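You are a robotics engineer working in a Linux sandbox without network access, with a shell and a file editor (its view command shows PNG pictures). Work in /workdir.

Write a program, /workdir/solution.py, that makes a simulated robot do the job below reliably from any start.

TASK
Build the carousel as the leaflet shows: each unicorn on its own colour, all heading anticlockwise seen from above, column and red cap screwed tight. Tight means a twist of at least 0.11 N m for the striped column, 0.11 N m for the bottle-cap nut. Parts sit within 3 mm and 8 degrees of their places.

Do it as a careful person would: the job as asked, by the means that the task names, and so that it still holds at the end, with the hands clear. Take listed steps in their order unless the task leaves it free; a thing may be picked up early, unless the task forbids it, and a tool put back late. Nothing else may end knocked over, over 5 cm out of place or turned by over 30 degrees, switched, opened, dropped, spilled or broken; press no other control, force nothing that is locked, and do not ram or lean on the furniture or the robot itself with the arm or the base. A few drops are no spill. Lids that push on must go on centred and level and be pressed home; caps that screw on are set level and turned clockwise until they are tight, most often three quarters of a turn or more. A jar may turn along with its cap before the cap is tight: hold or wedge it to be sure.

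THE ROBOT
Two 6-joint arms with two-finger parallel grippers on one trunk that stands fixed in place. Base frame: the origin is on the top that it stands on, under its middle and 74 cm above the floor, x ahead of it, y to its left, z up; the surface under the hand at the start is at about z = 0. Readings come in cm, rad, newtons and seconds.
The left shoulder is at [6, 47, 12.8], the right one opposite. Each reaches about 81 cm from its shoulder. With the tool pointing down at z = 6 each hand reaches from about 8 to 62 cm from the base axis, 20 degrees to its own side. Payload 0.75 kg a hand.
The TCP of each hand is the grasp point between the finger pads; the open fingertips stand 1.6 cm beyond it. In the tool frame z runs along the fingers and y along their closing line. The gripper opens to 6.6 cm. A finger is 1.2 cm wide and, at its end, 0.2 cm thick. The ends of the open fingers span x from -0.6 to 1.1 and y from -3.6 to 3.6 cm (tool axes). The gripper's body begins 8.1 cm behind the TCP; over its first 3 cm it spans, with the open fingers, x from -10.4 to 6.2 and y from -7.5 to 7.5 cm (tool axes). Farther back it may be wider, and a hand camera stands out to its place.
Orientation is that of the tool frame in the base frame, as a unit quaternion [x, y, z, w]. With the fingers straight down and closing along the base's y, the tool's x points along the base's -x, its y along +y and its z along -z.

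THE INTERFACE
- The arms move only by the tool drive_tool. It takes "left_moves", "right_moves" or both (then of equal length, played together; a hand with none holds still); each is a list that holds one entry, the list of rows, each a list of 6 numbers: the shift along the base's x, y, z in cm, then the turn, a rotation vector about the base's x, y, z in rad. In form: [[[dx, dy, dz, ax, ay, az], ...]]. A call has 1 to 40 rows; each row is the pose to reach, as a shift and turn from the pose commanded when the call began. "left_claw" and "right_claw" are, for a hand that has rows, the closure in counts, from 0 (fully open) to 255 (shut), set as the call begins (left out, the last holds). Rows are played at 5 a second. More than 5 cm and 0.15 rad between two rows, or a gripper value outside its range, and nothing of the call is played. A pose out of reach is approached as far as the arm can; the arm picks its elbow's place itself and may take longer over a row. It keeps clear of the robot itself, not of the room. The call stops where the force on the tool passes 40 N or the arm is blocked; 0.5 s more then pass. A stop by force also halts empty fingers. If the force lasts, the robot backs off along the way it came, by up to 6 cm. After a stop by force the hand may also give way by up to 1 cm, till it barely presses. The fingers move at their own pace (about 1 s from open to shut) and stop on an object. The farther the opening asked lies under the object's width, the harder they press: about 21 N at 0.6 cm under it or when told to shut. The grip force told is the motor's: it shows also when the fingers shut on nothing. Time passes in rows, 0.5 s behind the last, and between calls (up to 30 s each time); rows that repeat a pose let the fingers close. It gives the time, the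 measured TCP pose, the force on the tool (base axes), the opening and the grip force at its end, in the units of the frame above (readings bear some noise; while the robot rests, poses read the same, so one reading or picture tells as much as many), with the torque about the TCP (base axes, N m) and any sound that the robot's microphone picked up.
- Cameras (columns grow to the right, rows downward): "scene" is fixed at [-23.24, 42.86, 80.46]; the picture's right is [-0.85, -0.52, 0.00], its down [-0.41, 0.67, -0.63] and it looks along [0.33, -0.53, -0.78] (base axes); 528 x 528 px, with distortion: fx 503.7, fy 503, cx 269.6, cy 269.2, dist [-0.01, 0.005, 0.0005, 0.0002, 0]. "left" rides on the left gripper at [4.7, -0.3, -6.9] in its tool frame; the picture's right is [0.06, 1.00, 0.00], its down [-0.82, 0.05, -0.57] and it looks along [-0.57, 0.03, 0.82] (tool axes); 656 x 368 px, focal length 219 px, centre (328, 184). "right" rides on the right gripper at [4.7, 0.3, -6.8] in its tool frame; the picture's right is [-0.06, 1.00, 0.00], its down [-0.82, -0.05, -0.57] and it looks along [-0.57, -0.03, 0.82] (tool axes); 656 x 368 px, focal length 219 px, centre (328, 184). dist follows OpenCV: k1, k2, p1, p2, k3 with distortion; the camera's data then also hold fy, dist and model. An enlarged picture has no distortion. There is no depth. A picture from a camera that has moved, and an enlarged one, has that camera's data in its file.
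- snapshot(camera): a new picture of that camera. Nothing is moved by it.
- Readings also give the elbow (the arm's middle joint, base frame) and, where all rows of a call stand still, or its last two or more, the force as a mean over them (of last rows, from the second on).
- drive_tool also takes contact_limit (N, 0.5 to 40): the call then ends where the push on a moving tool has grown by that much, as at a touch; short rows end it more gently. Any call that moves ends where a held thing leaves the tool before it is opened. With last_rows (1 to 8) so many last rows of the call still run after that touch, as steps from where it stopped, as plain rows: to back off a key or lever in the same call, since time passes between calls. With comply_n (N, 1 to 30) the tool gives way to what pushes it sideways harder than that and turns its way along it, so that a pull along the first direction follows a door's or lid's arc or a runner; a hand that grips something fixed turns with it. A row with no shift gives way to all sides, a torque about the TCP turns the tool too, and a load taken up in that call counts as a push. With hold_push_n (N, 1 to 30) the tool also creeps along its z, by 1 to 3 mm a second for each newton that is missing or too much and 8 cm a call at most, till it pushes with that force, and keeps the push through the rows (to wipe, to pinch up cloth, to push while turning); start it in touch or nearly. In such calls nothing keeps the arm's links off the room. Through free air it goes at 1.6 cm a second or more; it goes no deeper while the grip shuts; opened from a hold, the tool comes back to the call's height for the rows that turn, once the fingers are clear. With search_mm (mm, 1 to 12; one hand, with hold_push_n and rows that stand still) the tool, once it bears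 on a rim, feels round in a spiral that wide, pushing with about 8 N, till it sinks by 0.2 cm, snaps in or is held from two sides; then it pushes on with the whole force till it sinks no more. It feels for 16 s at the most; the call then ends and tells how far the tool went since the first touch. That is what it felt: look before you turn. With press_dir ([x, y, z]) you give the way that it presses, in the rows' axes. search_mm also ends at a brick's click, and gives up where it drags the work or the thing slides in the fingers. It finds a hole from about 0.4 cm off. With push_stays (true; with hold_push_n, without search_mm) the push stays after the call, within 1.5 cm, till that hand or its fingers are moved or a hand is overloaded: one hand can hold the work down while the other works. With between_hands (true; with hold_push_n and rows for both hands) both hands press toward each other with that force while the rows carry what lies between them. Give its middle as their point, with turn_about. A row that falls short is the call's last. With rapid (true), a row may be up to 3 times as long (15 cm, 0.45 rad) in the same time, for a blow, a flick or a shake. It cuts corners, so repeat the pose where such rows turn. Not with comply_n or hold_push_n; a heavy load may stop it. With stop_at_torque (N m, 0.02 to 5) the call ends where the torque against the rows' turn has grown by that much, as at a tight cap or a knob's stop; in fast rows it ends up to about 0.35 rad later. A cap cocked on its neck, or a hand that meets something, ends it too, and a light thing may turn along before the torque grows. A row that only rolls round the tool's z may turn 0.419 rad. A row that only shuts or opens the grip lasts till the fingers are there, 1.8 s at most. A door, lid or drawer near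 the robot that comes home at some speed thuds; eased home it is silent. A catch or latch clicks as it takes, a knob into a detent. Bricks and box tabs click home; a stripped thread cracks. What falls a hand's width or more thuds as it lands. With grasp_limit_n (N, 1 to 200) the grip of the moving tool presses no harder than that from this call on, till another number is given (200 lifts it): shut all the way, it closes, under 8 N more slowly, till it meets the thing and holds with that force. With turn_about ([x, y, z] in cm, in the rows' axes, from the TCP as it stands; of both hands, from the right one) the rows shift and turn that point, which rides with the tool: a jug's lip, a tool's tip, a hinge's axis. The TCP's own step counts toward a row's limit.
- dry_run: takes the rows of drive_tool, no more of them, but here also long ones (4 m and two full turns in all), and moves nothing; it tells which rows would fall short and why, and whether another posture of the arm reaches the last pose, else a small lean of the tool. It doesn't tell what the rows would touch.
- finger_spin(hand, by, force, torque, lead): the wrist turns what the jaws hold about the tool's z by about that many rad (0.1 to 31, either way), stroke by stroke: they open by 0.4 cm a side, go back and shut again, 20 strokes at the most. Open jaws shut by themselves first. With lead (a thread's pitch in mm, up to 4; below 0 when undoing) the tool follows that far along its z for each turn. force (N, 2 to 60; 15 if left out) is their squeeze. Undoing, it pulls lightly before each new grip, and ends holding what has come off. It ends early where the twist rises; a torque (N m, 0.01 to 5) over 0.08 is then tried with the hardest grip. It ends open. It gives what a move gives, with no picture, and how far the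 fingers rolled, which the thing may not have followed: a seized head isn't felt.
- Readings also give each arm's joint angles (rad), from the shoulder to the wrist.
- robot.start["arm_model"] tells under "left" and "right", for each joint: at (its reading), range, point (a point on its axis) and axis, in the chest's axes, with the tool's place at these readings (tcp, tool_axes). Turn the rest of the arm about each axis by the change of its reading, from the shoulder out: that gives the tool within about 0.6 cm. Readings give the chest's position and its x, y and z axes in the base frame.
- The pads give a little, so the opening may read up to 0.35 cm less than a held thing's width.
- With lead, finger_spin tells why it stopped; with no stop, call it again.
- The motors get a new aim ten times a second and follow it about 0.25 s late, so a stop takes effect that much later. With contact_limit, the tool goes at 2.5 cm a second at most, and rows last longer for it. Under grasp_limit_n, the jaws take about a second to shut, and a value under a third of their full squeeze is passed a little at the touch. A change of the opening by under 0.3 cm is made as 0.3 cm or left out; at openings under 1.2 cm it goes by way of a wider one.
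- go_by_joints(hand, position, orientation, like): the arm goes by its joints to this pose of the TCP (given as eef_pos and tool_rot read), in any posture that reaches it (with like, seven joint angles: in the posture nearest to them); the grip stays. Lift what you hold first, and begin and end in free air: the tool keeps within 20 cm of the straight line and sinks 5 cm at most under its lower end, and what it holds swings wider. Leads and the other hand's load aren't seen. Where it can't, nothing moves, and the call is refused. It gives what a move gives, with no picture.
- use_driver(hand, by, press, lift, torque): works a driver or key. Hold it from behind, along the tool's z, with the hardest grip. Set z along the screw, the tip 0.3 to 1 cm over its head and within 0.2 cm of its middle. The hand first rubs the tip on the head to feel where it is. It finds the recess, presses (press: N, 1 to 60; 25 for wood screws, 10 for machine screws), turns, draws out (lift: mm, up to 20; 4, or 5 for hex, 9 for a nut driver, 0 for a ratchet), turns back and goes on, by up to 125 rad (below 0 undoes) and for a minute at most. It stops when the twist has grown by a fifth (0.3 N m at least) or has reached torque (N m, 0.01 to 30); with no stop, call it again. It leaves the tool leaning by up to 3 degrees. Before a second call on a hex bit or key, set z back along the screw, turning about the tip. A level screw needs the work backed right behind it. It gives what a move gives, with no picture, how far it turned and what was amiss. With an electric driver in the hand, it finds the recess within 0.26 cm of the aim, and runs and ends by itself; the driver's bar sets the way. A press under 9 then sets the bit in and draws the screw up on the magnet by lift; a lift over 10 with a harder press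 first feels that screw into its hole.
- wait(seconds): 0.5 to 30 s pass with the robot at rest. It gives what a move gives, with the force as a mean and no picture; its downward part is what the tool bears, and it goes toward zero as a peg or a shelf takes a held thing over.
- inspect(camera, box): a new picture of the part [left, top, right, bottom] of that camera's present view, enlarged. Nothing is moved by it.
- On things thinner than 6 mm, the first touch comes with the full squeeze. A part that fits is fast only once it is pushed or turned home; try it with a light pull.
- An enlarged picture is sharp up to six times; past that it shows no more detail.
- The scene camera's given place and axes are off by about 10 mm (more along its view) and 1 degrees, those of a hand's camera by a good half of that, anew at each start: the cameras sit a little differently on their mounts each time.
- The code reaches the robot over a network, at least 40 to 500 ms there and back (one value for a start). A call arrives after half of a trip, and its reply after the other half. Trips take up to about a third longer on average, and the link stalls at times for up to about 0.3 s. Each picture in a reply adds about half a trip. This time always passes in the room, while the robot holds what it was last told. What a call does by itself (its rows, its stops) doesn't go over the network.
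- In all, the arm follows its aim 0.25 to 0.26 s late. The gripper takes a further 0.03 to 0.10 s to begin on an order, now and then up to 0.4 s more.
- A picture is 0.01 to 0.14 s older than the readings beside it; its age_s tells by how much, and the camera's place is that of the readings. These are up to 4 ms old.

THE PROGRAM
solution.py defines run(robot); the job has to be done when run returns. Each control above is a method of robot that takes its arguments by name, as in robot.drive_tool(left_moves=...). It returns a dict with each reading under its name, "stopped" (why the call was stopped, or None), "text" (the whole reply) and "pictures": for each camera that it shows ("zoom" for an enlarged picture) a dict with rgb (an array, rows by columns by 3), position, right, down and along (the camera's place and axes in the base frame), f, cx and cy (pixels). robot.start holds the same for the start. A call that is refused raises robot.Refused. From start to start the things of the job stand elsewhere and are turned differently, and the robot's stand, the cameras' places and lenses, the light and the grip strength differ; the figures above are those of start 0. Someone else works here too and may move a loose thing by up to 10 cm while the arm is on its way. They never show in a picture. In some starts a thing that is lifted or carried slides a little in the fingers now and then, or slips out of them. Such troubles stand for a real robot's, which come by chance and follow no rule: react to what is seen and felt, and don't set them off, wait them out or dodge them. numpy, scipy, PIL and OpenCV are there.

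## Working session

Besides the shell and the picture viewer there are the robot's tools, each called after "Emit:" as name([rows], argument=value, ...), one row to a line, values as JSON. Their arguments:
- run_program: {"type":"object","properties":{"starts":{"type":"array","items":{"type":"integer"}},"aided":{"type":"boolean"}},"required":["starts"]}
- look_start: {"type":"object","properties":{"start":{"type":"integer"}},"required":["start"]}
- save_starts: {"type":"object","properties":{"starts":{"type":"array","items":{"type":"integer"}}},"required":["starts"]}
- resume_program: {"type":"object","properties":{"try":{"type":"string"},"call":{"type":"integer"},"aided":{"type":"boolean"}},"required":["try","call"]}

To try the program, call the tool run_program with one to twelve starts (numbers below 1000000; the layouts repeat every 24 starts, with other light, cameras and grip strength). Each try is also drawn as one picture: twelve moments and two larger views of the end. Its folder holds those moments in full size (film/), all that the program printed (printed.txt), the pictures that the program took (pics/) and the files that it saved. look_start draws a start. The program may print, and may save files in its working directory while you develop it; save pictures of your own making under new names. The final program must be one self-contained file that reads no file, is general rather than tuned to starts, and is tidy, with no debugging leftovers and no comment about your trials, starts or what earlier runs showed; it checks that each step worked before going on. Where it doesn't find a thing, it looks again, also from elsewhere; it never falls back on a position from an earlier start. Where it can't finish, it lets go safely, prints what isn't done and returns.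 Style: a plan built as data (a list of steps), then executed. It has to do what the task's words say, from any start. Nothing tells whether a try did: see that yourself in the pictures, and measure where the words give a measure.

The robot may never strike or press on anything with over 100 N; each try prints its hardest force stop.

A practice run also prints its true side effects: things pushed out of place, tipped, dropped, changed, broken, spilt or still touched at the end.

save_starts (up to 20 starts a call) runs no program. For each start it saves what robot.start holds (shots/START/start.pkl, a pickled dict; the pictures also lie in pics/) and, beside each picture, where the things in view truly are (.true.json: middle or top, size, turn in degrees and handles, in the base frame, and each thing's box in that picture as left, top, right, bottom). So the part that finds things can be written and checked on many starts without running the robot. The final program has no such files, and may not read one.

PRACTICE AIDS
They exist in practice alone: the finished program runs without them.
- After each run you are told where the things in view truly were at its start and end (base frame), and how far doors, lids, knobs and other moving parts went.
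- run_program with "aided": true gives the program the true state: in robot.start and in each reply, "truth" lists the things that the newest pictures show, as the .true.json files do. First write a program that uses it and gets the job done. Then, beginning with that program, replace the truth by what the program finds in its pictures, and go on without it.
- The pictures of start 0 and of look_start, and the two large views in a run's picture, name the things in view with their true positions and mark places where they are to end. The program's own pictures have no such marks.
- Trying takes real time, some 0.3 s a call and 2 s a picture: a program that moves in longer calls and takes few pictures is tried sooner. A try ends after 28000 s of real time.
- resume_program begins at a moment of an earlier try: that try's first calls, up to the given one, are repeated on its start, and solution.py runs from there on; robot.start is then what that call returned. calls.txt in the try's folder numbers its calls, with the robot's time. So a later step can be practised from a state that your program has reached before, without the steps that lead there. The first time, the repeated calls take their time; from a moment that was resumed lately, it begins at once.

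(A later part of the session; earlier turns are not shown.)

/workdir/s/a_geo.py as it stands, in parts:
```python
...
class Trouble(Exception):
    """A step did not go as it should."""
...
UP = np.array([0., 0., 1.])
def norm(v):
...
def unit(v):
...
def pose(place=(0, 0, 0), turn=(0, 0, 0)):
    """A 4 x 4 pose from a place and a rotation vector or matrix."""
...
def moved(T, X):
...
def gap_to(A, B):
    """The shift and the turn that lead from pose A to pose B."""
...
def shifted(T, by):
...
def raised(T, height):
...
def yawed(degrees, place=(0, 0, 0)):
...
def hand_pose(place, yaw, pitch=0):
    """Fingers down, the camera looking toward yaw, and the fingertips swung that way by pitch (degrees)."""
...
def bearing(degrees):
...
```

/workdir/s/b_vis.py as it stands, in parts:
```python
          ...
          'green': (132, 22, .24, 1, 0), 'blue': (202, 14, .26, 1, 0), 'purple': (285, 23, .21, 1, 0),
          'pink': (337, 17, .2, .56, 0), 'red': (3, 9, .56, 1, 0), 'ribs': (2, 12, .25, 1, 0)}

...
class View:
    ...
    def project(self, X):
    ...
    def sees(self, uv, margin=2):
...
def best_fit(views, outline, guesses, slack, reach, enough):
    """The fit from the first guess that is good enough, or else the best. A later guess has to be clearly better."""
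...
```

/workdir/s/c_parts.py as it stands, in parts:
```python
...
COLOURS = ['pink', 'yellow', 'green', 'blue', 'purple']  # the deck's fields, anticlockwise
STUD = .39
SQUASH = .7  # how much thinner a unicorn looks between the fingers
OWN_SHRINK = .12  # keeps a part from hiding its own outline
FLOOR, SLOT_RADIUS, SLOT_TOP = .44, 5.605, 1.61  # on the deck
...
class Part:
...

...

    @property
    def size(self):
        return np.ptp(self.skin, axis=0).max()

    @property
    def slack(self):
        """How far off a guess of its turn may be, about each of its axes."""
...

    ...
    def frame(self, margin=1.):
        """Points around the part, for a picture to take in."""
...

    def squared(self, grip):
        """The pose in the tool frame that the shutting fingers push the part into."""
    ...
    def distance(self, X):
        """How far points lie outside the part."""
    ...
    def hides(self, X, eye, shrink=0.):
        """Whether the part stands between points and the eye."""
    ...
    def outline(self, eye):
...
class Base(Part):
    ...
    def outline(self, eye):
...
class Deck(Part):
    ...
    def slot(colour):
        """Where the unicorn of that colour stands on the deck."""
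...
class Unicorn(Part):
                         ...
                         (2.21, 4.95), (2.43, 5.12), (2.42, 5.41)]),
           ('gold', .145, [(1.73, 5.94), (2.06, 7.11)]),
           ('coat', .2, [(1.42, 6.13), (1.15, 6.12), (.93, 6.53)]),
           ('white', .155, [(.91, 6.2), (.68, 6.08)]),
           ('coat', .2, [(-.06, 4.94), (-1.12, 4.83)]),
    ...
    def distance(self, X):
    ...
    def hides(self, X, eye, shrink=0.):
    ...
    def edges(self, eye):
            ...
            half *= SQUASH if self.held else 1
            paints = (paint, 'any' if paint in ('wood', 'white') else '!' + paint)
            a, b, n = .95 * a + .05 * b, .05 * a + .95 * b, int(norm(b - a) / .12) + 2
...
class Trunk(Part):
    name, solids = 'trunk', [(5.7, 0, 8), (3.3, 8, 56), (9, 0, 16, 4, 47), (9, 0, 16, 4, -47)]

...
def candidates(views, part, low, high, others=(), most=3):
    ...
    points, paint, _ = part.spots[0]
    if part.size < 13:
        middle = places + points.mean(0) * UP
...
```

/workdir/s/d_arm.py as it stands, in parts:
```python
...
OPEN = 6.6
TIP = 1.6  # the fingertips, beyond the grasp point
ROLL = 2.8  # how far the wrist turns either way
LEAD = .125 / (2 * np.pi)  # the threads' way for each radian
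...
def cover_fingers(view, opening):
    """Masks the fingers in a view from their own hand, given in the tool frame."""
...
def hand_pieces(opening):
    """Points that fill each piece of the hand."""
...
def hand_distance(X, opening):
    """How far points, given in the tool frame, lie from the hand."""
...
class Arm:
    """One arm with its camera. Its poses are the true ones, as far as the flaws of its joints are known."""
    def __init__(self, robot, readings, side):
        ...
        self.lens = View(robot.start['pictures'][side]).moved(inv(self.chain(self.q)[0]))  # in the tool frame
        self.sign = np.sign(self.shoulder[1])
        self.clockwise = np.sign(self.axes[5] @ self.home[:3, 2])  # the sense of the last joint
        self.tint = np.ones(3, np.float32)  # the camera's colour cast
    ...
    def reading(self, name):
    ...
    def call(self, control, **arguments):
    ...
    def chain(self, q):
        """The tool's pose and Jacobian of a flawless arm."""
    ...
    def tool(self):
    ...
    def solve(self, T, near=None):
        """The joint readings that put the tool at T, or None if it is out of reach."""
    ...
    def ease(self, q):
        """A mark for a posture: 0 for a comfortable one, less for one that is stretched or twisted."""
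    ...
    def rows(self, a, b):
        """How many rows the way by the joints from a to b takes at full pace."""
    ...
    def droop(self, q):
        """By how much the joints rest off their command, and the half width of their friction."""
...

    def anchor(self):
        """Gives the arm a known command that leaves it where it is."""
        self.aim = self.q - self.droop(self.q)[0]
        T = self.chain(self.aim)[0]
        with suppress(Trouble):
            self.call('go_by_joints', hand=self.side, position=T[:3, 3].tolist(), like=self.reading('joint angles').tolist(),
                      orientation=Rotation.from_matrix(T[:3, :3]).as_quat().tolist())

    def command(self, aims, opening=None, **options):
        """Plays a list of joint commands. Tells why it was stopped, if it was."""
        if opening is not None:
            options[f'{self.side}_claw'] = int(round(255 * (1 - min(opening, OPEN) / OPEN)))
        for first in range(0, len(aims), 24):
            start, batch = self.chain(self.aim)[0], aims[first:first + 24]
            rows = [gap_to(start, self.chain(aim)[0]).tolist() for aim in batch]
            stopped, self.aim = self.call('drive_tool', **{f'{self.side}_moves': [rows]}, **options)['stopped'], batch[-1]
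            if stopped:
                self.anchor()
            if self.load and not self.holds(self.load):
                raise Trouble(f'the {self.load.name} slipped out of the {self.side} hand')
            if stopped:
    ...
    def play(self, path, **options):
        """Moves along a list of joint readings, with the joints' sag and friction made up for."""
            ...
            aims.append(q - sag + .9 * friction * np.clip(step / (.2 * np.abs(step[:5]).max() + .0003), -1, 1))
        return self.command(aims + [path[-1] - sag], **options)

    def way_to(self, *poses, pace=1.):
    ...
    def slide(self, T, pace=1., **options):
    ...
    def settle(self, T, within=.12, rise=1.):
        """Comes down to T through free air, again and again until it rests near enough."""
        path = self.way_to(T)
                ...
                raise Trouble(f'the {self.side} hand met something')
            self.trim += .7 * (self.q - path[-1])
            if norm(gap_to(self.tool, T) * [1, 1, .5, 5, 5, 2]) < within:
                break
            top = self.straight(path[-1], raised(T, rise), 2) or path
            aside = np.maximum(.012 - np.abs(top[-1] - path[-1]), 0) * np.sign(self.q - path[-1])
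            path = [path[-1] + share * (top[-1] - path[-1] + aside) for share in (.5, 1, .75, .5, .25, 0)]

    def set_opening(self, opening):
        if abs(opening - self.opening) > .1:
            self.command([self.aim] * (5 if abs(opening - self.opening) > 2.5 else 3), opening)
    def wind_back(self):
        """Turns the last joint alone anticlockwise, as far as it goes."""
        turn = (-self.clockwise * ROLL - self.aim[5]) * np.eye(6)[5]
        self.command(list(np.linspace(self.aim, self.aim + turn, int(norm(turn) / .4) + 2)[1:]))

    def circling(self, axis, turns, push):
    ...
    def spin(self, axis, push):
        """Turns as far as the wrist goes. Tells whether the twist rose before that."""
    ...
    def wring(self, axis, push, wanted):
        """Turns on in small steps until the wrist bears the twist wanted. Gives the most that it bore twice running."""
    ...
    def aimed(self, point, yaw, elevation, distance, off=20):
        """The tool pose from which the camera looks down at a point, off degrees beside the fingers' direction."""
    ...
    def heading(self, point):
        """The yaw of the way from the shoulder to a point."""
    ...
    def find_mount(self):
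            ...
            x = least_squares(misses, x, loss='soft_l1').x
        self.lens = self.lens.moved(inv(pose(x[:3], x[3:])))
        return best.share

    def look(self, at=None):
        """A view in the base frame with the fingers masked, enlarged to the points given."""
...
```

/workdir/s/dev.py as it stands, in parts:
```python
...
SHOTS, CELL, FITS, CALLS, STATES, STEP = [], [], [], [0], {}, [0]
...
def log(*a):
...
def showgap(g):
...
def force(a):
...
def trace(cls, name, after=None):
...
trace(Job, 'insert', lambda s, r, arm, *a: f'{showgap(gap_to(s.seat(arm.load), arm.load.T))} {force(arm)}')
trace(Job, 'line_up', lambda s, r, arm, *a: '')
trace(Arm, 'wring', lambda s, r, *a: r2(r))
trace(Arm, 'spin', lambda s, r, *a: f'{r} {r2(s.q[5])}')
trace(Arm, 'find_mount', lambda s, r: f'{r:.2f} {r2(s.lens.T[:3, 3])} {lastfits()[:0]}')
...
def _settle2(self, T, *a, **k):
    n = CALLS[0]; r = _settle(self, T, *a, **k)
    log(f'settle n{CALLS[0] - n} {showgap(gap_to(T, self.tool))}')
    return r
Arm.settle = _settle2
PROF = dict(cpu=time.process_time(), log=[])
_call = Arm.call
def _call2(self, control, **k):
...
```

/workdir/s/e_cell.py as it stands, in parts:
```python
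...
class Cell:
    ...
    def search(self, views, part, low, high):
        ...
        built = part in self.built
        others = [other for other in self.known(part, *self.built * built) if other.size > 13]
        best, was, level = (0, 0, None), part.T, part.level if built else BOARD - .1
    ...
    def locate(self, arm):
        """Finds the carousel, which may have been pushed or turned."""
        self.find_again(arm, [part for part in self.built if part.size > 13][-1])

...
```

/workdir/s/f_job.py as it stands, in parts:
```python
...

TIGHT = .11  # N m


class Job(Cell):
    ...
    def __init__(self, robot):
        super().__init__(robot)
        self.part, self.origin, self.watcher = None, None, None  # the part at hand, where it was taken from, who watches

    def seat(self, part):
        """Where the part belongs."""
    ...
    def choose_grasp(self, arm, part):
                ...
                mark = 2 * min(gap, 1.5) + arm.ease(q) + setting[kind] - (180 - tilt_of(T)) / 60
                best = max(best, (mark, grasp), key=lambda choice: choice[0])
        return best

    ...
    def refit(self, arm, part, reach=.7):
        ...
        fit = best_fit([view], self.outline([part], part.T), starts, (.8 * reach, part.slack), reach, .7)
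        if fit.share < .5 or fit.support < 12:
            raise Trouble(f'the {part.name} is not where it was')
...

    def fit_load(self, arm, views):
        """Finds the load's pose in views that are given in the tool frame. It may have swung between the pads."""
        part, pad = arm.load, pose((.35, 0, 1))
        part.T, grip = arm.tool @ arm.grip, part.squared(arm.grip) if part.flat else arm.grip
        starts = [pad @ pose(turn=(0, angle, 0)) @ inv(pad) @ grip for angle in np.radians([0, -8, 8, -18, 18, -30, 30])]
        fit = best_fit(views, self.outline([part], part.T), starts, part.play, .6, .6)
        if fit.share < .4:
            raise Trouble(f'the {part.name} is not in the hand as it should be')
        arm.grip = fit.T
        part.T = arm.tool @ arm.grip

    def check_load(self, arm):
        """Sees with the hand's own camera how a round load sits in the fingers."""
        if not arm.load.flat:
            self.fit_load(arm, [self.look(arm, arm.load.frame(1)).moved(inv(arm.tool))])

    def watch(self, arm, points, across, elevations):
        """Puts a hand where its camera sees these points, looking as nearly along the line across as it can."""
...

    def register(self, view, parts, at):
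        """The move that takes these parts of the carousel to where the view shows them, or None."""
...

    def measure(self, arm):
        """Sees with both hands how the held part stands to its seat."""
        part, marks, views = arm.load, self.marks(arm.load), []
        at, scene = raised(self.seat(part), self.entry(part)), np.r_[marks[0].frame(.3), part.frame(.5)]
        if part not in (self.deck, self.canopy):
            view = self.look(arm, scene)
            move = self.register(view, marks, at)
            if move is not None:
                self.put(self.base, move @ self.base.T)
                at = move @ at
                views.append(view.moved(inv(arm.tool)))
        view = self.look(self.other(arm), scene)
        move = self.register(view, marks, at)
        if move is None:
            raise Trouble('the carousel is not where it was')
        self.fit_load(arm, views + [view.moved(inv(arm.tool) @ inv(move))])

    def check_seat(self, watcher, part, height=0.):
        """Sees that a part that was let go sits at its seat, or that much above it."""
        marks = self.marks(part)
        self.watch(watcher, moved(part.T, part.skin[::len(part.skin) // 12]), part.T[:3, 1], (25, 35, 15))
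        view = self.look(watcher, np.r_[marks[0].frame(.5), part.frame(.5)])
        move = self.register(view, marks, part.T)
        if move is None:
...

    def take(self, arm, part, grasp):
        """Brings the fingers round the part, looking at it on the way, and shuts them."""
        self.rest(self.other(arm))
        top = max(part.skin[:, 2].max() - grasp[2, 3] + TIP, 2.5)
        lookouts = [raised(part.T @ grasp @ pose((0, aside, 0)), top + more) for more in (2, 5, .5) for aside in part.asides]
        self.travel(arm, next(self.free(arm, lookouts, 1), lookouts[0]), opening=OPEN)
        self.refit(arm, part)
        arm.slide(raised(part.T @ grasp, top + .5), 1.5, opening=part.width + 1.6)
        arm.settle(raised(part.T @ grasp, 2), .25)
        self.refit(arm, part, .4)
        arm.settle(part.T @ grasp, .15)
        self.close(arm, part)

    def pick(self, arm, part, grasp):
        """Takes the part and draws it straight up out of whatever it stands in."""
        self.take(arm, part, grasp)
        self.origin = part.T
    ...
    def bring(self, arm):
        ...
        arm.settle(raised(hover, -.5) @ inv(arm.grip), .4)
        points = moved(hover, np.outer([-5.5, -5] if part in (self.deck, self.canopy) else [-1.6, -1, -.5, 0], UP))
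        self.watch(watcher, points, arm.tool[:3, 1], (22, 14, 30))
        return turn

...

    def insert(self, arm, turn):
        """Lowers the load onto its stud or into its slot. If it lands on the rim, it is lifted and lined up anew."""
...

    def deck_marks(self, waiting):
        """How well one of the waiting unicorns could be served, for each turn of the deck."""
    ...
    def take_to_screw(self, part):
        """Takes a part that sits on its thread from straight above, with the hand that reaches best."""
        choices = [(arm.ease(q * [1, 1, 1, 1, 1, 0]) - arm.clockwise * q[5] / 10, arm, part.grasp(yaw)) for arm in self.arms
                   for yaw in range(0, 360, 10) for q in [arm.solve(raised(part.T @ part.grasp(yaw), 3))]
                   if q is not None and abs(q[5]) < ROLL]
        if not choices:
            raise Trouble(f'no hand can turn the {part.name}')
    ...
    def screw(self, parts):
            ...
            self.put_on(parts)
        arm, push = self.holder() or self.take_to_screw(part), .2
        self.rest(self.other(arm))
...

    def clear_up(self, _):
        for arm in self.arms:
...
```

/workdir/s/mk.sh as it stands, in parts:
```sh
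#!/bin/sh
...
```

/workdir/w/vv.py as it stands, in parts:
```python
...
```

View /workdir/w/a.png

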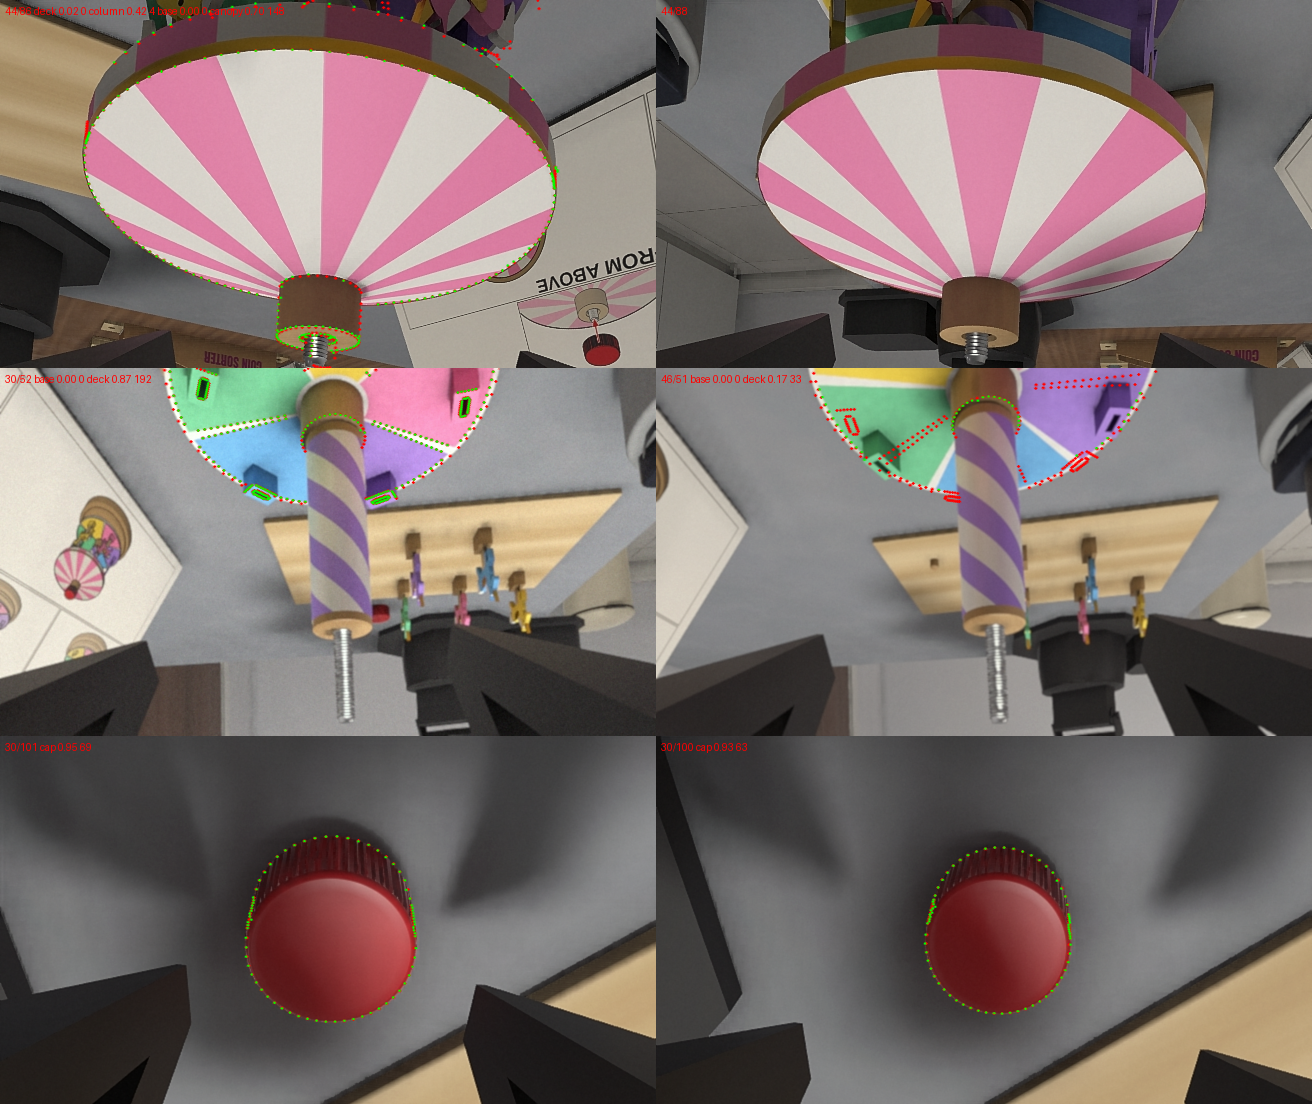

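```bash
cd /workdir/w; cat > t1.py <<'E'
exec(open('/workdir/w/lb.py').read())
D=load('043_start30')
for i in (101,105):
    s=D['shots'][i]; c=job_of(D,s); a=c.arms[0]; a.flaws=s['flaws']
    print(i,r2(s['q']),show(s['tool']),r2(s['tool'][:3,2]),r2(s['tool'][:3,0]))
    T=raised(s['tool'],-2); q=a.solve(T,s['q']); print(r2(q), a.ease(q))
    tr=c.fixtures[0]
    print(hand_distance(moved(inv(T),tr.skin),4.6).min(), [round(tr.distance(moved(T,p)).min(),1) for p in hand_pieces(4.6)])
print(a.limits, a.pivots)
import re
for d in sorted(glob.glob('/workdir/runs/043_*')):
    D=load(os.path.basename(d)); Q=np.array([s['q'] for s in D['shots'] if s['tag']=='refit'])
    k=Q[:,2].argmax(); print(d[-2:],r2(Q[k]))
E
python3 t1.py; python3 vv.py 1 1 30/99; ls ../runs/043_start30/film
```

```text
101 [0.64, -0.4, 2.65, 0.26, 0.95, -1.86] [16.91, 33.82, 4.65] yaw -136.7 tilt [-9.2, -9.0] [-0.16, -0.16, -0.97] [0.68, 0.7, -0.22]
[0.64, -0.33, 2.69, 0.28, 0.85, -1.9] -0.5592431662144814
2.002169495977315 [np.float64(4.0), np.float64(11.7), np.float64(4.0), np.float64(11.8), np.float64(2.0), np.float64(7.8), np.float64(7.0), np.float64(6.0)]
105 [0.61, -0.32, 2.61, 0.26, 1.01, -2.15] [17.07, 33.83, 4.42] yaw -154.4 tilt [-13.6, -7.2] [-0.24, -0.13, -0.96] [0.83, 0.49, -0.27]
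[0.61, -0.25, 2.64, 0.28, 0.91, -2.19] -0.6760177223679396
2.3953068621836557 [np.float64(4.1), np.float64(11.7), np.float64(4.1), np.float64(11.7), np.float64(2.4), np.float64(9.4), np.float64(6.6), np.float64(6.3)]
[[-3.05433  3.05433]
 [-1.81514  1.22173]
 [ 0.03491  3.10669]
 [-1.9      1.9    ]
 [ 0.3      2.19911]
 [-3.05433  3.05433]] [[ 5.9712   47.0124    7.99    ]
 [ 5.9712   47.0124   12.79    ]
 [10.232552 43.634104 42.89    ]
 [25.737476 31.330304 45.8     ]
 [33.489936 25.183404 47.25    ]
 [33.419908 25.253376 36.78    ]]
25 [2.13, -0.32, 2.48, -0.17, 1.04, 2.27]
27 [-0.27, -0.36, 2.71, 0.71, 0.81, -1.78]
28 [1.59, -0.14, 2.37, -0.03, 0.92, 0.44]
30 [0.64, -0.4, 2.65, 0.26, 0.95, -1.86]
32 [1.89, -0.38, 2.59, -0.03, 0.91, 0.43]
35 [1.5, -0.58, 2.71, -0.03, 0.54, -0.15]
37 [1.83, -0.39, 2.59, -0.01, 0.97, 0.38]
41 [1.02, -0.52, 2.67, 0.44, 0.59, -0.81]
43 [1.07, -0.42, 2.65, -0.03, 0.9, -0.5]
44 [0.98, -0.57, 2.7, 0.47, 0.7, -1.06]
46 [1.33, -0.71, 2.77, 0.09, 0.61, -0.23]
47 [0.75, 0.05, 2.14, -0.02, 0.96, -0.18]
00_0s.png
01_38s.png
02_76s.png
03_127s.png
04_204s.png
05_291s.png
06_403s.png
07_561s.png
08_778s.png
09_910s.png
10_1065s.png
11_1236s.png
```

```bash
cd /workdir/s; mkdir -p old/v043; cp [a-g]_*.py dev.py old/v043/; python3 - <<'E'
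import re
def sub(f, a, b, n=1):
    s=open(f).read(); assert s.count(a)>=1, (f,a); assert n!=1 or s.count(a)==1, (f,a,s.count(a)); open(f,'w').write(s.replace(a,b))
# paints
sub('b_vis.py', "'red': (3, 9, .56, 1, 0), 'ribs': (2, 12, .25, 1, 0)}", "'red': (3, 9, .56, 1, 0), 'ribs': (2, 12, .25, 1, 0), 'horn': (39, 10, .66, 1, 0)}")
sub('c_parts.py', "('gold', .145,", "('horn', .145,")
sub('c_parts.py', "('white', .155,", "('grey', .155,", 2)
sub('c_parts.py', "'any' if paint in ('wood', 'white') else '!' + paint)", "'!' + paint if paint == self.colour else 'any')")
sub('c_parts.py', "(9, 0, 16, 4, 47), (9, 0, 16, 4, -47)", "(10.5, 0, 16, 4, 47), (10.5, 0, 16, 4, -47)")
E
cd ../w; cat > t2.py <<'E'
exec(open('/workdir/w/rf.py').read().split("if __name__")[0])
R=[]
for k,D,i,name,sh in refits('043_*'):
    c,v,p,f=refit_of(D,i,name)
    # a wrong place
    was=p.T; p.T=was@pose((1.6,.5,0)); g=best_fit([v],c.outline([p],p.T),[p.T],(.5,p.slack),.7,.7)
    R.append((sh,f.share,g.share if norm(g.T[:3,3]-f.T[:3,3])>.4 else 0))
    if f.share<.6: print(k,i,name,sh,round(f.share,2))
print(np.percentile(R,[0,2,10,25,50,75,90,98,100],axis=0).T.round(2))
E
time python3 t2.py
```

```text
27 57 green unicorn 0.59 0.59
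41 74 blue unicorn 0.15 0.14
47 68 purple unicorn 0.46 0.48
47 72 purple unicorn 0.49 0.48
47 77 purple unicorn 0.48 0.48
47 82 purple unicorn 0.49 0.5
47 87 purple unicorn 0.48 0.5
[[0.15 0.43 0.5  0.62 0.71 0.76 0.79 0.84 0.86]
 [0.14 0.48 0.64 0.72 0.76 0.8  0.83 0.91 0.92]
 [0.01 0.02 0.03 0.05 0.07 0.1  0.12 0.2  0.33]]
real	0m24.001s
user	0m23.840s
sys	0m0.336s
```

```bash
cd /workdir/s; cat > /tmp/ed.py <<'E'
def sub(f, a, b, n=1):
    f='/workdir/s/'+f; s=open(f).read(); assert s.count(a)>=1, (f,a); assert n!=1 or s.count(a)==1, (f,a,s.count(a)); open(f,'w').write(s.replace(a,b))
def swap(f, start, end, new):
    f='/workdir/s/'+f; s=open(f).read(); assert s.count(start)==1, (f,start,s.count(start)); i=s.index(start); j=s.index(end,i+len(start)); open(f,'w').write(s[:i]+new+s[j:])
E
python3 - <<'E'
exec(open('/tmp/ed.py').read())
# arm
swap('d_arm.py', "    def anchor(self):", "    def command(", '''    def anchor(self):
        """Gives the arm a known command that leaves it where it is."""
        self.trim *= 0
        aim = self.q - self.droop(self.q)[0]
        T = self.chain(aim)[0]
        with suppress(Trouble):
            self.call('go_by_joints', hand=self.side, position=T[:3, 3].tolist(), like=self.reading('joint angles').tolist(),
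                      orientation=Rotation.from_matrix(T[:3, :3]).as_quat().tolist())
            self.aim = aim

''')
sub('d_arm.py', """            if stopped:
                self.anchor()
""", """            if stopped:
                self.aim = self.q
                self.anchor()
""")
sub('d_arm.py', """        return self.command(aims + [path[-1] - sag], **options)
""", """        lead_in = np.linspace(self.aim, aims[0], self.rows(self.aim, aims[0]) + 1)[1:-1]
        return self.command([*lead_in, *aims, path[-1] - sag], **options)
""")
sub('d_arm.py', "            self.trim += .7 * (self.q - path[-1])\n", "            self.trim = np.clip(self.trim + .7 * (self.q - path[-1]), -.02, .02)\n")
sub('d_arm.py', """        \"\"\"Comes down to T through free air, again and again until it rests near enough.\"\"\"""", """        \"\"\"Comes down to T through free air, again and again until it rests near enough.\"\"\"""")
sub('d_arm.py', """ for share in (.5, 1, .75, .5, .25, 0)]
""", """ for share in (.5, 1, .75, .5, .25, 0)]
        if norm(gap_to(self.tool, T)[:3]) > .7:
            raise Trouble(f'the {self.side} hand does not get to its place')
""")
sub('d_arm.py', """        self.sign = np.sign(self.shoulder[1])
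""", """        self.sign = np.sign(self.shoulder[1])
""")
sub('d_arm.py', """        self.lens = self.lens.moved(inv(pose(x[:3], x[3:])))
        return best.share
""", """        self.lens = self.lens.moved(inv(pose(x[:3], x[3:])))
        cover_fingers(self.lens, OPEN)
        return best.share
""")

# job
sub('f_job.py', "        if fit.share < .5 or fit.support < 12:", "        if fit.share < .4 or fit.support < 12:")
swap('f_job.py', "    def fit_load(self", "    def check_load(", '''    def fit_load(self, arm, views):
        """Finds the load's pose in views that are given in the tool frame. It may have slipped between the pads."""
        part, pad = arm.load, pose((.35, 0, 1))
        part.T, grip = arm.tool @ arm.grip, part.squared(arm.grip) if part.flat else arm.grip
        starts = [pad @ pose(turn=(0, angle, 0)) @ inv(pad) @ grip for angle in np.radians([0, -8, 8, -18, 18, -30, 30])]
        starts += [shifted(grip, way) for way in ((-.7, 0, 0), (.7, 0, 0), (0, 0, .7), (0, 0, -.7), (0, 0, 1.4))]
        starts[1:1] = [grip @ yawed(turn) for turn in (-7, 7, -15, 15, -25, 25) if part is self.deck]
        fit = best_fit(views, self.outline([part], part.T), starts, part.play, .6, .6)
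        if fit.share < .35:
            raise Trouble(f'the {part.name} is not in the hand as it should be')
        arm.grip = fit.T
        part.T = arm.tool @ arm.grip

''')
swap('f_job.py', "    def watch(self", "    def register(", '''    def watch(self, arm, points, mark, across, elevations):
        """Puts a hand where its camera sees these points and the mark, looking as nearly along the line across as it can."""
        middle, choices, scene = points.mean(0), [], moved(mark.T, mark.skin)
        for yaw in arm.heading(middle) + np.arange(-105, 106, 15):
            for elevation in elevations:
                for distance in (19, 23, 27):
                    poses = [arm.aimed(middle, yaw, elevation, distance, off) for off in (15, 30, 42)]
                    eye = moved(poses[0], arm.lens.T[:3, 3])
                    hidden = np.any([part.hides(moved(inv(part.T), points), moved(inv(part.T), eye), .12)
                                     for part in self.known()], axis=0).mean()
                    merit = min(abs(bearing(yaw) @ across), .9) - 3 * hidden - distance / 50 - abs(elevation - elevations[0]) / 100
                    choices += [(merit - k / 20 + arm.lens.sees(arm.lens.project(moved(inv(T), scene))).mean(), T)
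                                for k, T in enumerate(poses)]
        for T in self.free(arm, (T for _, T in sorted(choices, key=lambda choice: -choice[0])), 3):
            return self.travel(arm, T, opening=OPEN)
        raise Trouble(f'the {arm.side} hand finds no place to watch from')

    def watch_load(self, arm, across):
        """Puts the other hand where it sees the place at which the load goes on."""
        part = arm.load
        below = np.outer([-5.5, -5] if part.broad else [-1.6, -1, -.5, 0], UP)
        self.watch(self.other(arm), moved(raised(self.seat(part), self.entry(part) + 1.5), below), self.marks(part)[0],
                   across, (22, 14, 30))

''')
swap('f_job.py', "    def measure(self", "        view = self.look(watcher, np.r_[marks[0].frame(.5)", '''    def measure(self, arm):
        """Sees from two sides how the held part stands to its seat. A broad one blocks its own hand's view."""
        part, marks, watcher, views = arm.load, self.marks(arm.load), self.other(arm), []
        for n, seer in enumerate((watcher if part.broad else arm, watcher)):
            if n and part.broad:
                self.watch_load(arm, unit(np.cross(UP, part.place - moved(watcher.tool, watcher.lens.T[:3, 3]))))
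            view = self.look(seer, np.r_[marks[0].frame(.3), part.frame(.5)])
            move = self.register(view, marks, raised(self.seat(part), self.entry(part)))
            if move is None and seer is watcher:
                raise Trouble('the carousel is not where it was')
            if move is not None and seer is arm:
                self.put(self.base, move @ self.base.T)
                move = pose()
            if move is not None:
                views.append(view.moved(inv(move @ arm.tool)))
        self.fit_load(arm, views)

    def check_seat(self, watcher, part, height=0.):
        """Sees that a part that was let go sits at its seat, or that much above it."""
        marks = self.marks(part)
        points = [moved(each.T, each.skin[::len(each.skin) // 12]) for each in [part] + marks[:part is self.canopy]]
        self.watch(watcher, np.concatenate(points), marks[0], part.T[:3, 1], (25, 35, 15))
''')
sub('f_job.py', """        points = moved(hover, np.outer([-5.5, -5] if part in (self.deck, self.canopy) else [-1.6, -1, -.5, 0], UP))
        self.watch(watcher, points, arm.tool[:3, 1], (22, 14, 30))
""", """        self.watch_load(arm, bearing(watcher.heading(part.place) + 45) if part.broad else arm.tool[:3, 1])
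""")
sub('c_parts.py', """    @property
    def slack(self):""", """    @property
    def broad(self):
        return self.size > 13

    @property
    def slack(self):""")
sub('c_parts.py', "    if part.size < 13:", "    if not part.broad:")
sub('e_cell.py', "if other.size > 13]", "if other.broad]")
sub('e_cell.py', "if part.size > 13][-1]", "if part.broad][-1]")
swap('f_job.py', "    def insert(self", "    def deck_marks(", '''    def press_to(self, arm, seat, height, enough):
        """Tells whether the load has got down far enough, after a push to that height if it had not."""
        if self.height(arm.load) > enough - .15:
            arm.slide(raised(seat, height) @ inv(arm.grip), .4)
        return self.height(arm.load) < enough

    def insert(self, arm, turn):
        """Lowers the load onto its stud or into its slot. If it lands on the rim, it is lifted and lined up anew."""
        part = arm.load
        entry = self.entry(part)
        for _ in range(5):
            self.line_up(arm, turn)
            seat = self.seat(part) @ turn
            arm.play(arm.way_to(*(seat @ pose((0, y, entry + z)) @ inv(arm.grip) for y, z in part.feel), pace=.24))
            if self.press_to(arm, seat, entry + part.feel[-1][1] - .4, entry - part.bite):
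                if part.thread or part.flat or self.press_to(arm, seat, -.1, .3) or self.press_to(arm, seat, -.4, .6):
                    return
            arm.slide(raised(seat, entry + 1) @ inv(arm.grip), .5)
        raise Trouble(f'the {part.name} does not go on')

''')
swap('f_job.py', "    def take(self", "    def pick(", '''    def take(self, arm, part, grasp):
        """Brings the fingers round the part, looking at it on the way, and shuts them."""
        self.rest(self.other(arm))
        self.misses.append(part.T @ grasp)
        top = part.clearance(grasp)
        lookouts = [raised(part.T @ grasp @ pose((0, aside, 0)), top + more) for more in (2, 5, .5) for aside in part.asides]
        self.travel(arm, next(self.free(arm, lookouts, 1), lookouts[-1]), opening=OPEN)
        self.refit(arm, part)
        arm.slide(raised(part.T @ grasp, top + .5), 1.5, opening=part.width + 1.6)
        arm.settle(raised(part.T @ grasp, 2), .25)
        self.refit(arm, part, .4)
        arm.settle(part.T @ grasp, .15)
        self.close(arm, part)
        self.misses.clear()

''')
sub('c_parts.py', """    def squared(self""", """    def clearance(self, grasp):
        \"\"\"How far above this grasp the fingertips clear the part.\"\"\"
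        return max(self.skin[:, 2].max() - grasp[2, 3] + TIP, 2.5)

    def squared(self""")
sub('d_arm.py', "TIP = 1.6  # the fingertips, beyond the grasp point\n", "")
sub('c_parts.py', "STUD = .39\n", "STUD = .39\nTIP = 1.6  # the fingertips, beyond the grasp point\n")
sub('f_job.py', """# the part at hand, where it was taken from, who watches
""", """# the part at hand, where it was taken from, who watches
        self.misses = []  # tool poses at which taking a part has just failed
""")
sub('f_job.py', """                best = max(best, (mark, grasp), key=lambda choice: choice[0])
""", """                mark -= sum(norm(gap_to(T, miss) / np.repeat([3, .4], 3)) < 1 for miss in self.misses)
                best = max(best, (mark, grasp), key=lambda choice: choice[0])
""")
sub('f_job.py', """        choices = [(arm.ease(q * [1, 1, 1, 1, 1, 0]) - arm.clockwise * q[5] / 10, arm, part.grasp(yaw)) for arm in self.arms
                   for yaw in range(0, 360, 10) for q in [arm.solve(raised(part.T @ part.grasp(yaw), 3))]
                   if q is not None and abs(q[5]) < ROLL]
""", """        choices = [(arm.ease(q * [1, 1, 1, 1, 1, 0]) - arm.clockwise * q[5] / 10, arm, grasp) for arm in self.arms
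                   for grasp in map(part.grasp, range(0, 360, 10))
                   for q in [arm.solve(raised(part.T @ grasp, part.clearance(grasp) + .5))] if q is not None and abs(q[5]) < ROLL]
""")
swap('f_job.py', "        arm, push = self.holder()", "    def clear_up(", '''        arm = self.holder() or self.take_to_screw(part)
        self.rest(self.other(arm))
        for stroke in range(16):
            push = min(PUSH + .1 * max(stroke - 4, 0), 1)
            seated = arm.spin(part.place * [1, 1, 0], push)
            self.regrip(arm, part)
            if seated and arm.wring(part.place * [1, 1, 0], push, TIGHT + .09) > TIGHT + .07:
                self.release(arm)
                self.rest(arm)
                part.T = self.seat(part)
                self.locate(self.other(arm))
                return self.check_seat(self.other(arm), part)
        raise Trouble(f'the {part.name} does not get tight')

''')
sub('f_job.py', "TIGHT = .11  # N m\n", "TIGHT = .11  # N m\nPUSH = .5  # how far the hand leans down while it screws, so that the base does not turn along\n")
E
./mk.sh dev.py; cd ../w; (python3 mock.py 3 & python3 mock.py 17; wait)
```

```text
788 c361 s15 The carousel is built.
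788 c361 s15 wall 53
7 c4 s0 row out of reach [0.98, 0.76, 0.42, -0.0, 1.98, 0.98] ['rest', 'outer', '_travel2', 'travel', 'play']
199 c85 s3 Trouble: the right hand does not get to its place.
599 c270 s10 TRAVEL bring put_on blue unicorn [7.9, 14.9, 10.6] [0.0, 0.45, -0.89] [1.53, 0.67, 1.05, 0.02, 0.96, -0.04] room 1.54 -> [10.3, -3.2, 12.5] [-0.16, 0.42, -0.89] [1.36, 0.09, 1.89, 0.35, 0.79, -0.78] room 1.50 other [19.0, 28.0, 24.0]
599 c270 s10 Trouble: the right arm refused: row too long [ 2.35982658e+00 -2.28551490e+00  3.77985700e+00 -2.03649893e-03
 -8.84097721e-03 -2.31388118e-02].
808 c369 s15 The carousel is built.
808 c369 s15 wall 57
```

```bash
cd /workdir/w; cat mock_more.py; grep -n -B12 -A6 "does not get to" mock/17/log.txt | head -40 | cut -c1-200; grep -n -B6 "row too long" mock/17/log.txt | head -12 | cut -c1-250
```

```text
_travel=Cell.travel
def _travel2(self,arm,T,opening=None):
    try: return _travel(self,arm,T,opening)
    except Trouble as t:
        room=self.gauge(arm,opening or arm.opening)
        print('TRAVEL',sys._getframe(2).f_code.co_name,sys._getframe(3).f_code.co_name,arm.load and arm.load.name,r2(arm.tool[:3,3],1),r2(arm.tool[:3,2]),r2(arm.q),'room %.2f'%room(arm.tool),'->',r2(T[:3,3],1),r2(T[:3,2]),r2(arm.solve(T)) if arm.solve(T) is not None else None,'room %.2f'%room(T), 'other',r2(self.other(arm).tool[:3,3],0))
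        if os.environ.get('STOP'): os._exit(0)
        raise
Cell.travel=_travel2
if os.environ.get('DBG'):
    def _travel3(self,arm,T,opening=None):
        try: return _travel(self,arm,T,opening)
        except Trouble as t:
            room=self.gauge(arm,opening or arm.opening); q=arm.q; end=arm.tool
            print('base',show(self.base.T),'tool',r2(end[:3,3]),r2(end[:3,0]),r2(end[:3,2]),arm.opening)
            for far in (2,4,8,13):
                for way in (UP,*unit(ring(6)+.6*UP)):
                    p=arm.solve(shifted(end,far*way),q)
                    if p is not None: print(far,r2(way,1),r2([room(arm.tool_at(x)) for x in np.linspace(q,p,4)],1),r2([room(arm.tool_at(x)) for x in np.linspace(p,arm.solve(T),14)],1))
            os._exit(0)
    Cell.travel=_travel3
```

```bash
cd /workdir/w; grep -n -B12 -A6 "does not get to" mock/3/log.txt | head -40 | cut -c1-200; grep -n -B6 "row too long" mock/3/log.txt | head -12 | cut -c1-250
```

```text
43-160 c68 register True 1x[#25 sh 0.90 sup 100 d [0.0, 0.0, 0.0] [0.0, 0.0, 0.0]]
44-161 c69 register True 1x[#26 sh 0.90 sup 100 d [0.0, 0.0, 0.0] [0.0, 0.0, 0.0]]
45-161 c69 measure 1x[#25,26 sh 0.90 sup 100 d [0.0, 0.0, 0.0] [0.0, -0.0, 0.0]] off [0.0, 0.01, 5.58] [0.0, -0.0, -180.0]
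46-162 c70 settle n1 [-0.0, 0.0, 0.0] [-0.0, -0.0, 0.0]
47-162 c70 line_up 
48-168 c72 insert [0.0, 0.0, -0.1] [0.0, -0.0, -180.0] F [-0.9, 0.5, 0.3] M [-0.0, 0.0, 0.25] open 2.5
49-180 c76 watch [18.9, -10.2, 7.2] [-0.15, 0.54, -0.83]
50-181 c77 register True 1x[#27 sh 0.90 sup 100 d [0.0, 0.0, 0.0] [0.0, 0.0, 0.0]]
51-181 c77 check_seat spacer 1x[#27 sh 0.90 sup 100 d [0.0, 0.0, 0.0] [0.0, 0.0, 0.0]] [15.6, -1.5, 3.03] yaw 180.0 tilt [0.0, 0.0]  base 
52-181 c77 == deck on the spacer
53-181 c77 choose 4.1 right deck
54-185 c79 refit deck 1x[#28 sh 0.90 sup 100 d [0.0, 0.0, 0.0] [0.0, 0.0, 0.0]]
55:199 c85 take FAILED the right hand does not get to its place 
56:199 c85 PRINT Trouble: the right hand does not get to its place.
57-199 c85 == recover
58-209 c91 search base 1 [0.8, 0.8] [15.6, -1.5, 0.0] yaw 0.0 tilt [0.0, 0.0] 
59-213 c93 search deck 1 [0.8, 0.8] [5.3, -20.1, 0.6] yaw 3.0 tilt [0.0, 0.0] 
60-213 c93 choose 4.1 right deck
61-216 c95 refit deck 1x[#31 sh 0.90 sup 100 d [0.0, 0.0, 0.0] [0.0, 0.0, 0.0]]
62-220 c97 settle n1 [0.0, 0.0, 0.01] [0.0, 0.0, 0.0]
189-577 c261 choose 0.5 right blue unicorn
190-588 c264 refit blue unicorn 1x[#68 sh 0.90 sup 100 d [0.0, 0.0, 0.0] [0.0, 0.0, 0.0]]
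191-592 c266 settle n1 [-0.0, -0.01, 0.02] [0.0, -0.0, -0.0]
192-592 c267 refit blue unicorn 1x[#69 sh 0.90 sup 100 d [0.0, 0.0, 0.0] [0.0, 0.0, 0.0]]
193-594 c268 settle n1 [-0.0, -0.0, 0.01] [0.0, -0.0, -0.0]
194-596 c269 take right blue unicorn grip [2.21, -0.0, 4.46] [-0.45, -0.0, -0.89] F [1.1, -0.1, 1.0] M [-0.0, -0.11, 0.22] open 0.25
195:599 c270 REFUSED drive_tool the right arm refused: row too long [ 2.35982658e+00 -2.28551490e+00  3.77985700e+00 -2.03649893e-03
196- -8.84097721e-03 -2.31388118e-02]
197-599 c270 PRINT TRAVEL bring put_on blue unicorn [7.9, 14.9, 10.6] [0.0, 0.45, -0.89] [1.53, 0.67, 1.05, 0.02, 0.96, -0.04] room 1.54 -> [10.3, -3.2, 12.5] [-0.16, 0.42, -0.89] [1.36, 0.09, 1.89, 0.35, 0.79, -0.78] room 1.50 other [19.0, 28.0, 24.
198:599 c270 travel FAILED the right arm refused: row too long [ 2.35982658e+00 -2.28551490e+00  3.77985700e+00 -2.03649893e-03
199- -8.84097721e-03 -2.31388118e-02] 
200:599 c270 PRINT Trouble: the right arm refused: row too long [ 2.35982658e+00 -2.28551490e+00  3.77985700e+00 -2.03649893e-03
```

```bash
cd /workdir/s; python3 - <<'E'
exec(open('/tmp/ed.py').read())
sub('d_arm.py', """        lead_in = np.linspace(self.aim, aims[0], self.rows(self.aim, aims[0]) + 1)[1:-1]
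        return self.command([*lead_in, *aims, path[-1] - sag], **options)
""", """        return self.command(aims + [path[-1] - sag], **options)
""")
sub('d_arm.py', """        for first in range(0, len(aims), 24):
""", """        aims = [aim for a, b in zip([self.aim, *aims], aims) for aim in self.steps(a, b)]
        for first in range(0, len(aims), 24):
""")
sub('d_arm.py', """    def command(self""", """    def steps(self, a, b):
        \"\"\"The joint commands that lead from a to b in rows of a length that is allowed.\"\"\"
        gap = gap_to(self.chain(a)[0], self.chain(b)[0])
        rows = abs(b[5] - a[5]) / .4 if (a[:5] == b[:5]).all() else max(norm(gap[:3]) / 4.7, norm(gap[3:]) / .145)
        return np.linspace(a, b, int(rows) + 2)[1:]

    def command(self""")
sub('d_arm.py', """        turn = (-self.clockwise * ROLL - self.aim[5]) * np.eye(6)[5]
        self.command(list(np.linspace(self.aim, self.aim + turn, int(norm(turn) / .4) + 2)[1:]))
""", """        self.command([np.r_[self.aim[:5], -self.clockwise * ROLL]])
""")
sub('dev.py', """    n = CALLS[0]; r = _settle(self, T, *a, **k)
    log(f'settle n{CALLS[0] - n} {showgap(gap_to(T, self.tool))}')
    return r
""", """    n = CALLS[0]
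    try:
        return _settle(self, T, *a, **k)
    finally:
        log(f'settle n{CALLS[0] - n} {showgap(gap_to(T, self.tool))}' + (f' q {r2(self.q)}' if CALLS[0] - n > 3 else ''))
""")
sub('dev.py', "trace(Job, 'line_up'", "trace(Job, 'press_to', lambda s, r, arm, seat, h, e: f'{r} to {h:.2f} at {s.height(arm.load):.2f} {force(arm)}')\ntrace(Job, 'line_up'")
sub('dev.py', "trace(Arm, 'spin', lambda s, r, *a: f'{r} {r2(s.q[5])}')", "trace(Arm, 'spin', lambda s, r, *a: f'{r} {r2(s.q[5])} push {a[1]:.2f}')\n_relax = Arm.relax\ndef _relax2(self):\n    log('relax', force(self), r2(self.tool[:3, 3]))\n    _relax(self)\nArm.relax = _relax2")
E
cd ../w; (python3 mock.py 3 & python3 mock.py 11; wait);  grep -n -B3 "does not get to" mock/3/log.txt | head -40 | cut -c1-200
```

```text
736 c340 s15 The carousel is built.
736 c340 s15 wall 51
7 c4 s0 row out of reach [0.98, 0.76, 0.42, -0.0, 1.98, 0.98] ['rest', 'outer', '_travel2', 'travel', 'play']
199 c85 s3 Trouble: the right hand does not get to its place.
796 c362 s15 The carousel is built.
796 c362 s15 wall 59
55-181 c77 choose 4.1 right deck
56-185 c79 refit deck 1x[#28 sh 0.90 sup 100 d [0.0, 0.0, 0.0] [0.0, 0.0, 0.0]]
57-199 c85 settle n5 [0.0, -0.15, -1.12] [-1.8, -0.0, 0.0] q [1.59, -0.04, 2.31, 0.0, 0.91, 0.49]
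58:199 c85 take FAILED the right hand does not get to its place 
59:199 c85 PRINT Trouble: the right hand does not get to its place.
```

```bash
cd /workdir/s; python3 - <<'E'
exec(open('/tmp/ed.py').read())
sub('d_arm.py', """            if norm(gap_to(self.tool, T) * [1, 1, .5, 5, 5, 2]) < within:
                break
""", """            miss = norm(gap_to(self.tool, T) * [1, 1, .5, 5, 5, 2])
            if miss < within:
                break
            if miss > .8:
                self.anchor()
""")
E
cd ../w; for p in "0 1" "2 3" "4 5" "6 7" "8 9" "10 12" ; do for k in $p; do (python3 mock.py $k | sed "s/^/$k: /" | cut -c1-200 | grep -v wall) & done; wait; done
```

```text
0: 747 c341 s15 The carousel is built.
1: 360 c168 s6 row out of reach [1.33, 0.86, 0.52, 0.35, 2.09, 0.82] ['rest', 'outer', '_travel2', 'travel', 'play']
1: 764 c343 s15 The carousel is built.
3: 7 c4 s0 row out of reach [0.98, 0.76, 0.42, -0.0, 1.98, 0.98] ['rest', 'outer', '_travel2', 'travel', 'play']
3: 773 c349 s15 The carousel is built.
2: 431 c199 s7 row out of reach [1.47, 0.75, 0.7, -0.19, 2.11, -0.42] ['rest', 'outer', '_travel2', 'travel', 'play']
2: 657 c295 s12 Trouble: no hand can get at the cap.
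2: 670 c302 s12 Trouble: no hand can get at the cap.
2: 682 c309 s12 Trouble: no hand can get at the cap.
2: 694 c316 s12 Trouble: no hand can get at the cap.
2: 706 c323 s12 Trouble: no hand can get at the cap.
2: 711 c326 s13 Not done: cap on the stud; cap screwed tight; hands clear
5: 669 c304 s12 row out of reach [1.27, 0.64, 0.55, -0.0, 1.94, -0.28] ['bring', 'outer', '_travel2', 'travel', 'play']
5: 758 c347 s15 The carousel is built.
4: 799 c362 s15 The carousel is built.
7: 750 c343 s15 The carousel is built.
6: 756 c340 s15 The carousel is built.
8: 767 c346 s15 The carousel is built.
9: 338 c161 s6 row out of reach [1.3, 0.84, 0.43, 0.42, 1.63, 2.1] ['bring', 'outer', '_travel2', 'travel', 'play']
9: 770 c350 s15 The carousel is built.
10: 778 c350 s15 The carousel is built.
12: 776 c352 s15 The carousel is built.
```

```bash
cd /workdir/w; for p in "13 14" "15 16" "18 19" "20 21" "22 23" ; do for k in $p; do (python3 mock.py $k | sed "s/^/$k: /" | cut -c1-200 | grep -v wall) & done; wait; done; grep -h "choose" mock/*/log.txt | awk '$4<0.5' | sort -k4 -n | head -20
```

```text
14: 768 c346 s15 The carousel is built.
13: 778 c348 s15 The carousel is built.
16: 15 c9 s0 row out of reach [1.36, 0.67, 0.59, -0.0, 2.01, -0.01] ['calibrate', 'outer', '_travel2', 'travel', 'play']
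16: 15 c9 s0 row out of reach [1.36, 0.67, 0.59, -0.0, 2.01, -0.01] ['calibrate', 'outer', '_travel2', 'travel', 'play']
16: 759 c345 s15 The carousel is built.
15: 585 c262 s10 row out of reach [1.4, 0.73, 0.72, 0.16, 2.11, 0.35] ['rest', 'outer', '_travel2', 'travel', 'play']
15: 758 c343 s15 The carousel is built.
18: 771 c357 s15 The carousel is built.
19: 361 c169 s6 row out of reach [1.18, 0.86, 0.56, 0.48, 1.71, 1.61] ['rest', 'outer', '_travel2', 'travel', 'play']
19: 763 c345 s15 The carousel is built.
20: 747 c343 s15 The carousel is built.
21: 760 c344 s15 The carousel is built.
22: 753 c346 s15 The carousel is built.
23: 761 c345 s15 The carousel is built.
130 c54 choose -9.0 None None
542 c245 choose -9.0 None None
564 c249 choose -9.0 None None
657 c295 choose -9.0 None None
657 c295 choose -9.0 None None
670 c302 choose -9.0 None None
670 c302 choose -9.0 None None
682 c309 choose -9.0 None None
682 c309 choose -9.0 None None
694 c316 choose -9.0 None None
694 c316 choose -9.0 None None
706 c323 choose -9.0 None None
706 c323 choose -9.0 None None
```

```bash
cd /workdir/s; cat > x_dry.py <<'E'
def run(robot):
    c = Job(robot); a = c.arms[0]; out = []
    a.anchor(); c.rest(a)
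    rng = np.random.default_rng(0); tr = c.fixtures[0]; w = time.time()
    while len(out) < 260 and time.time() - w < 400:
        ang, r = rng.uniform(-150, -10), rng.uniform(11, 22)
        p = np.array([6, 47, 0]) + r * bearing(ang) + [0, 0, rng.choice([2.2, 5.5, 8])]
        T = hand_pose(p, rng.uniform(0, 360), rng.choice([0, 15, 30]))
        q = a.solve(T)
        if q is None or a.solve(raised(T, 7), q) is None: continue
        d = min(tr.distance(moved(T, piece)).min() for piece in hand_pieces(4.6)) + 1.5
        if not -1.5 < d < 5: continue
        start = a.chain(a.aim)[0]
        top = a.solve(raised(T, 14), q)
        if top is None: continue
        qs = list(np.linspace(a.aim, top, 6)[1:])
        rows = [gap_to(start, a.chain(x)[0]).tolist() for x in qs] + [gap_to(start, raised(T, z)).tolist() for z in (7, 3, 0)]
        try:
            r = robot.dry_run(left_moves=[rows])
        except robot.Refused as e:
            r = dict(text='REF ' + str(e))
        out.append((T, q, d, {k: v for k, v in r.items() if k != 'pictures'}))
    pickle.dump(out, open('dry.pkl', 'wb'))
    print(len(out), out[0][3])
E
mv x_dry.py old/x_dry.py; ./mk.sh dev.py old/x_dry.py
```

```text
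(no output)
```

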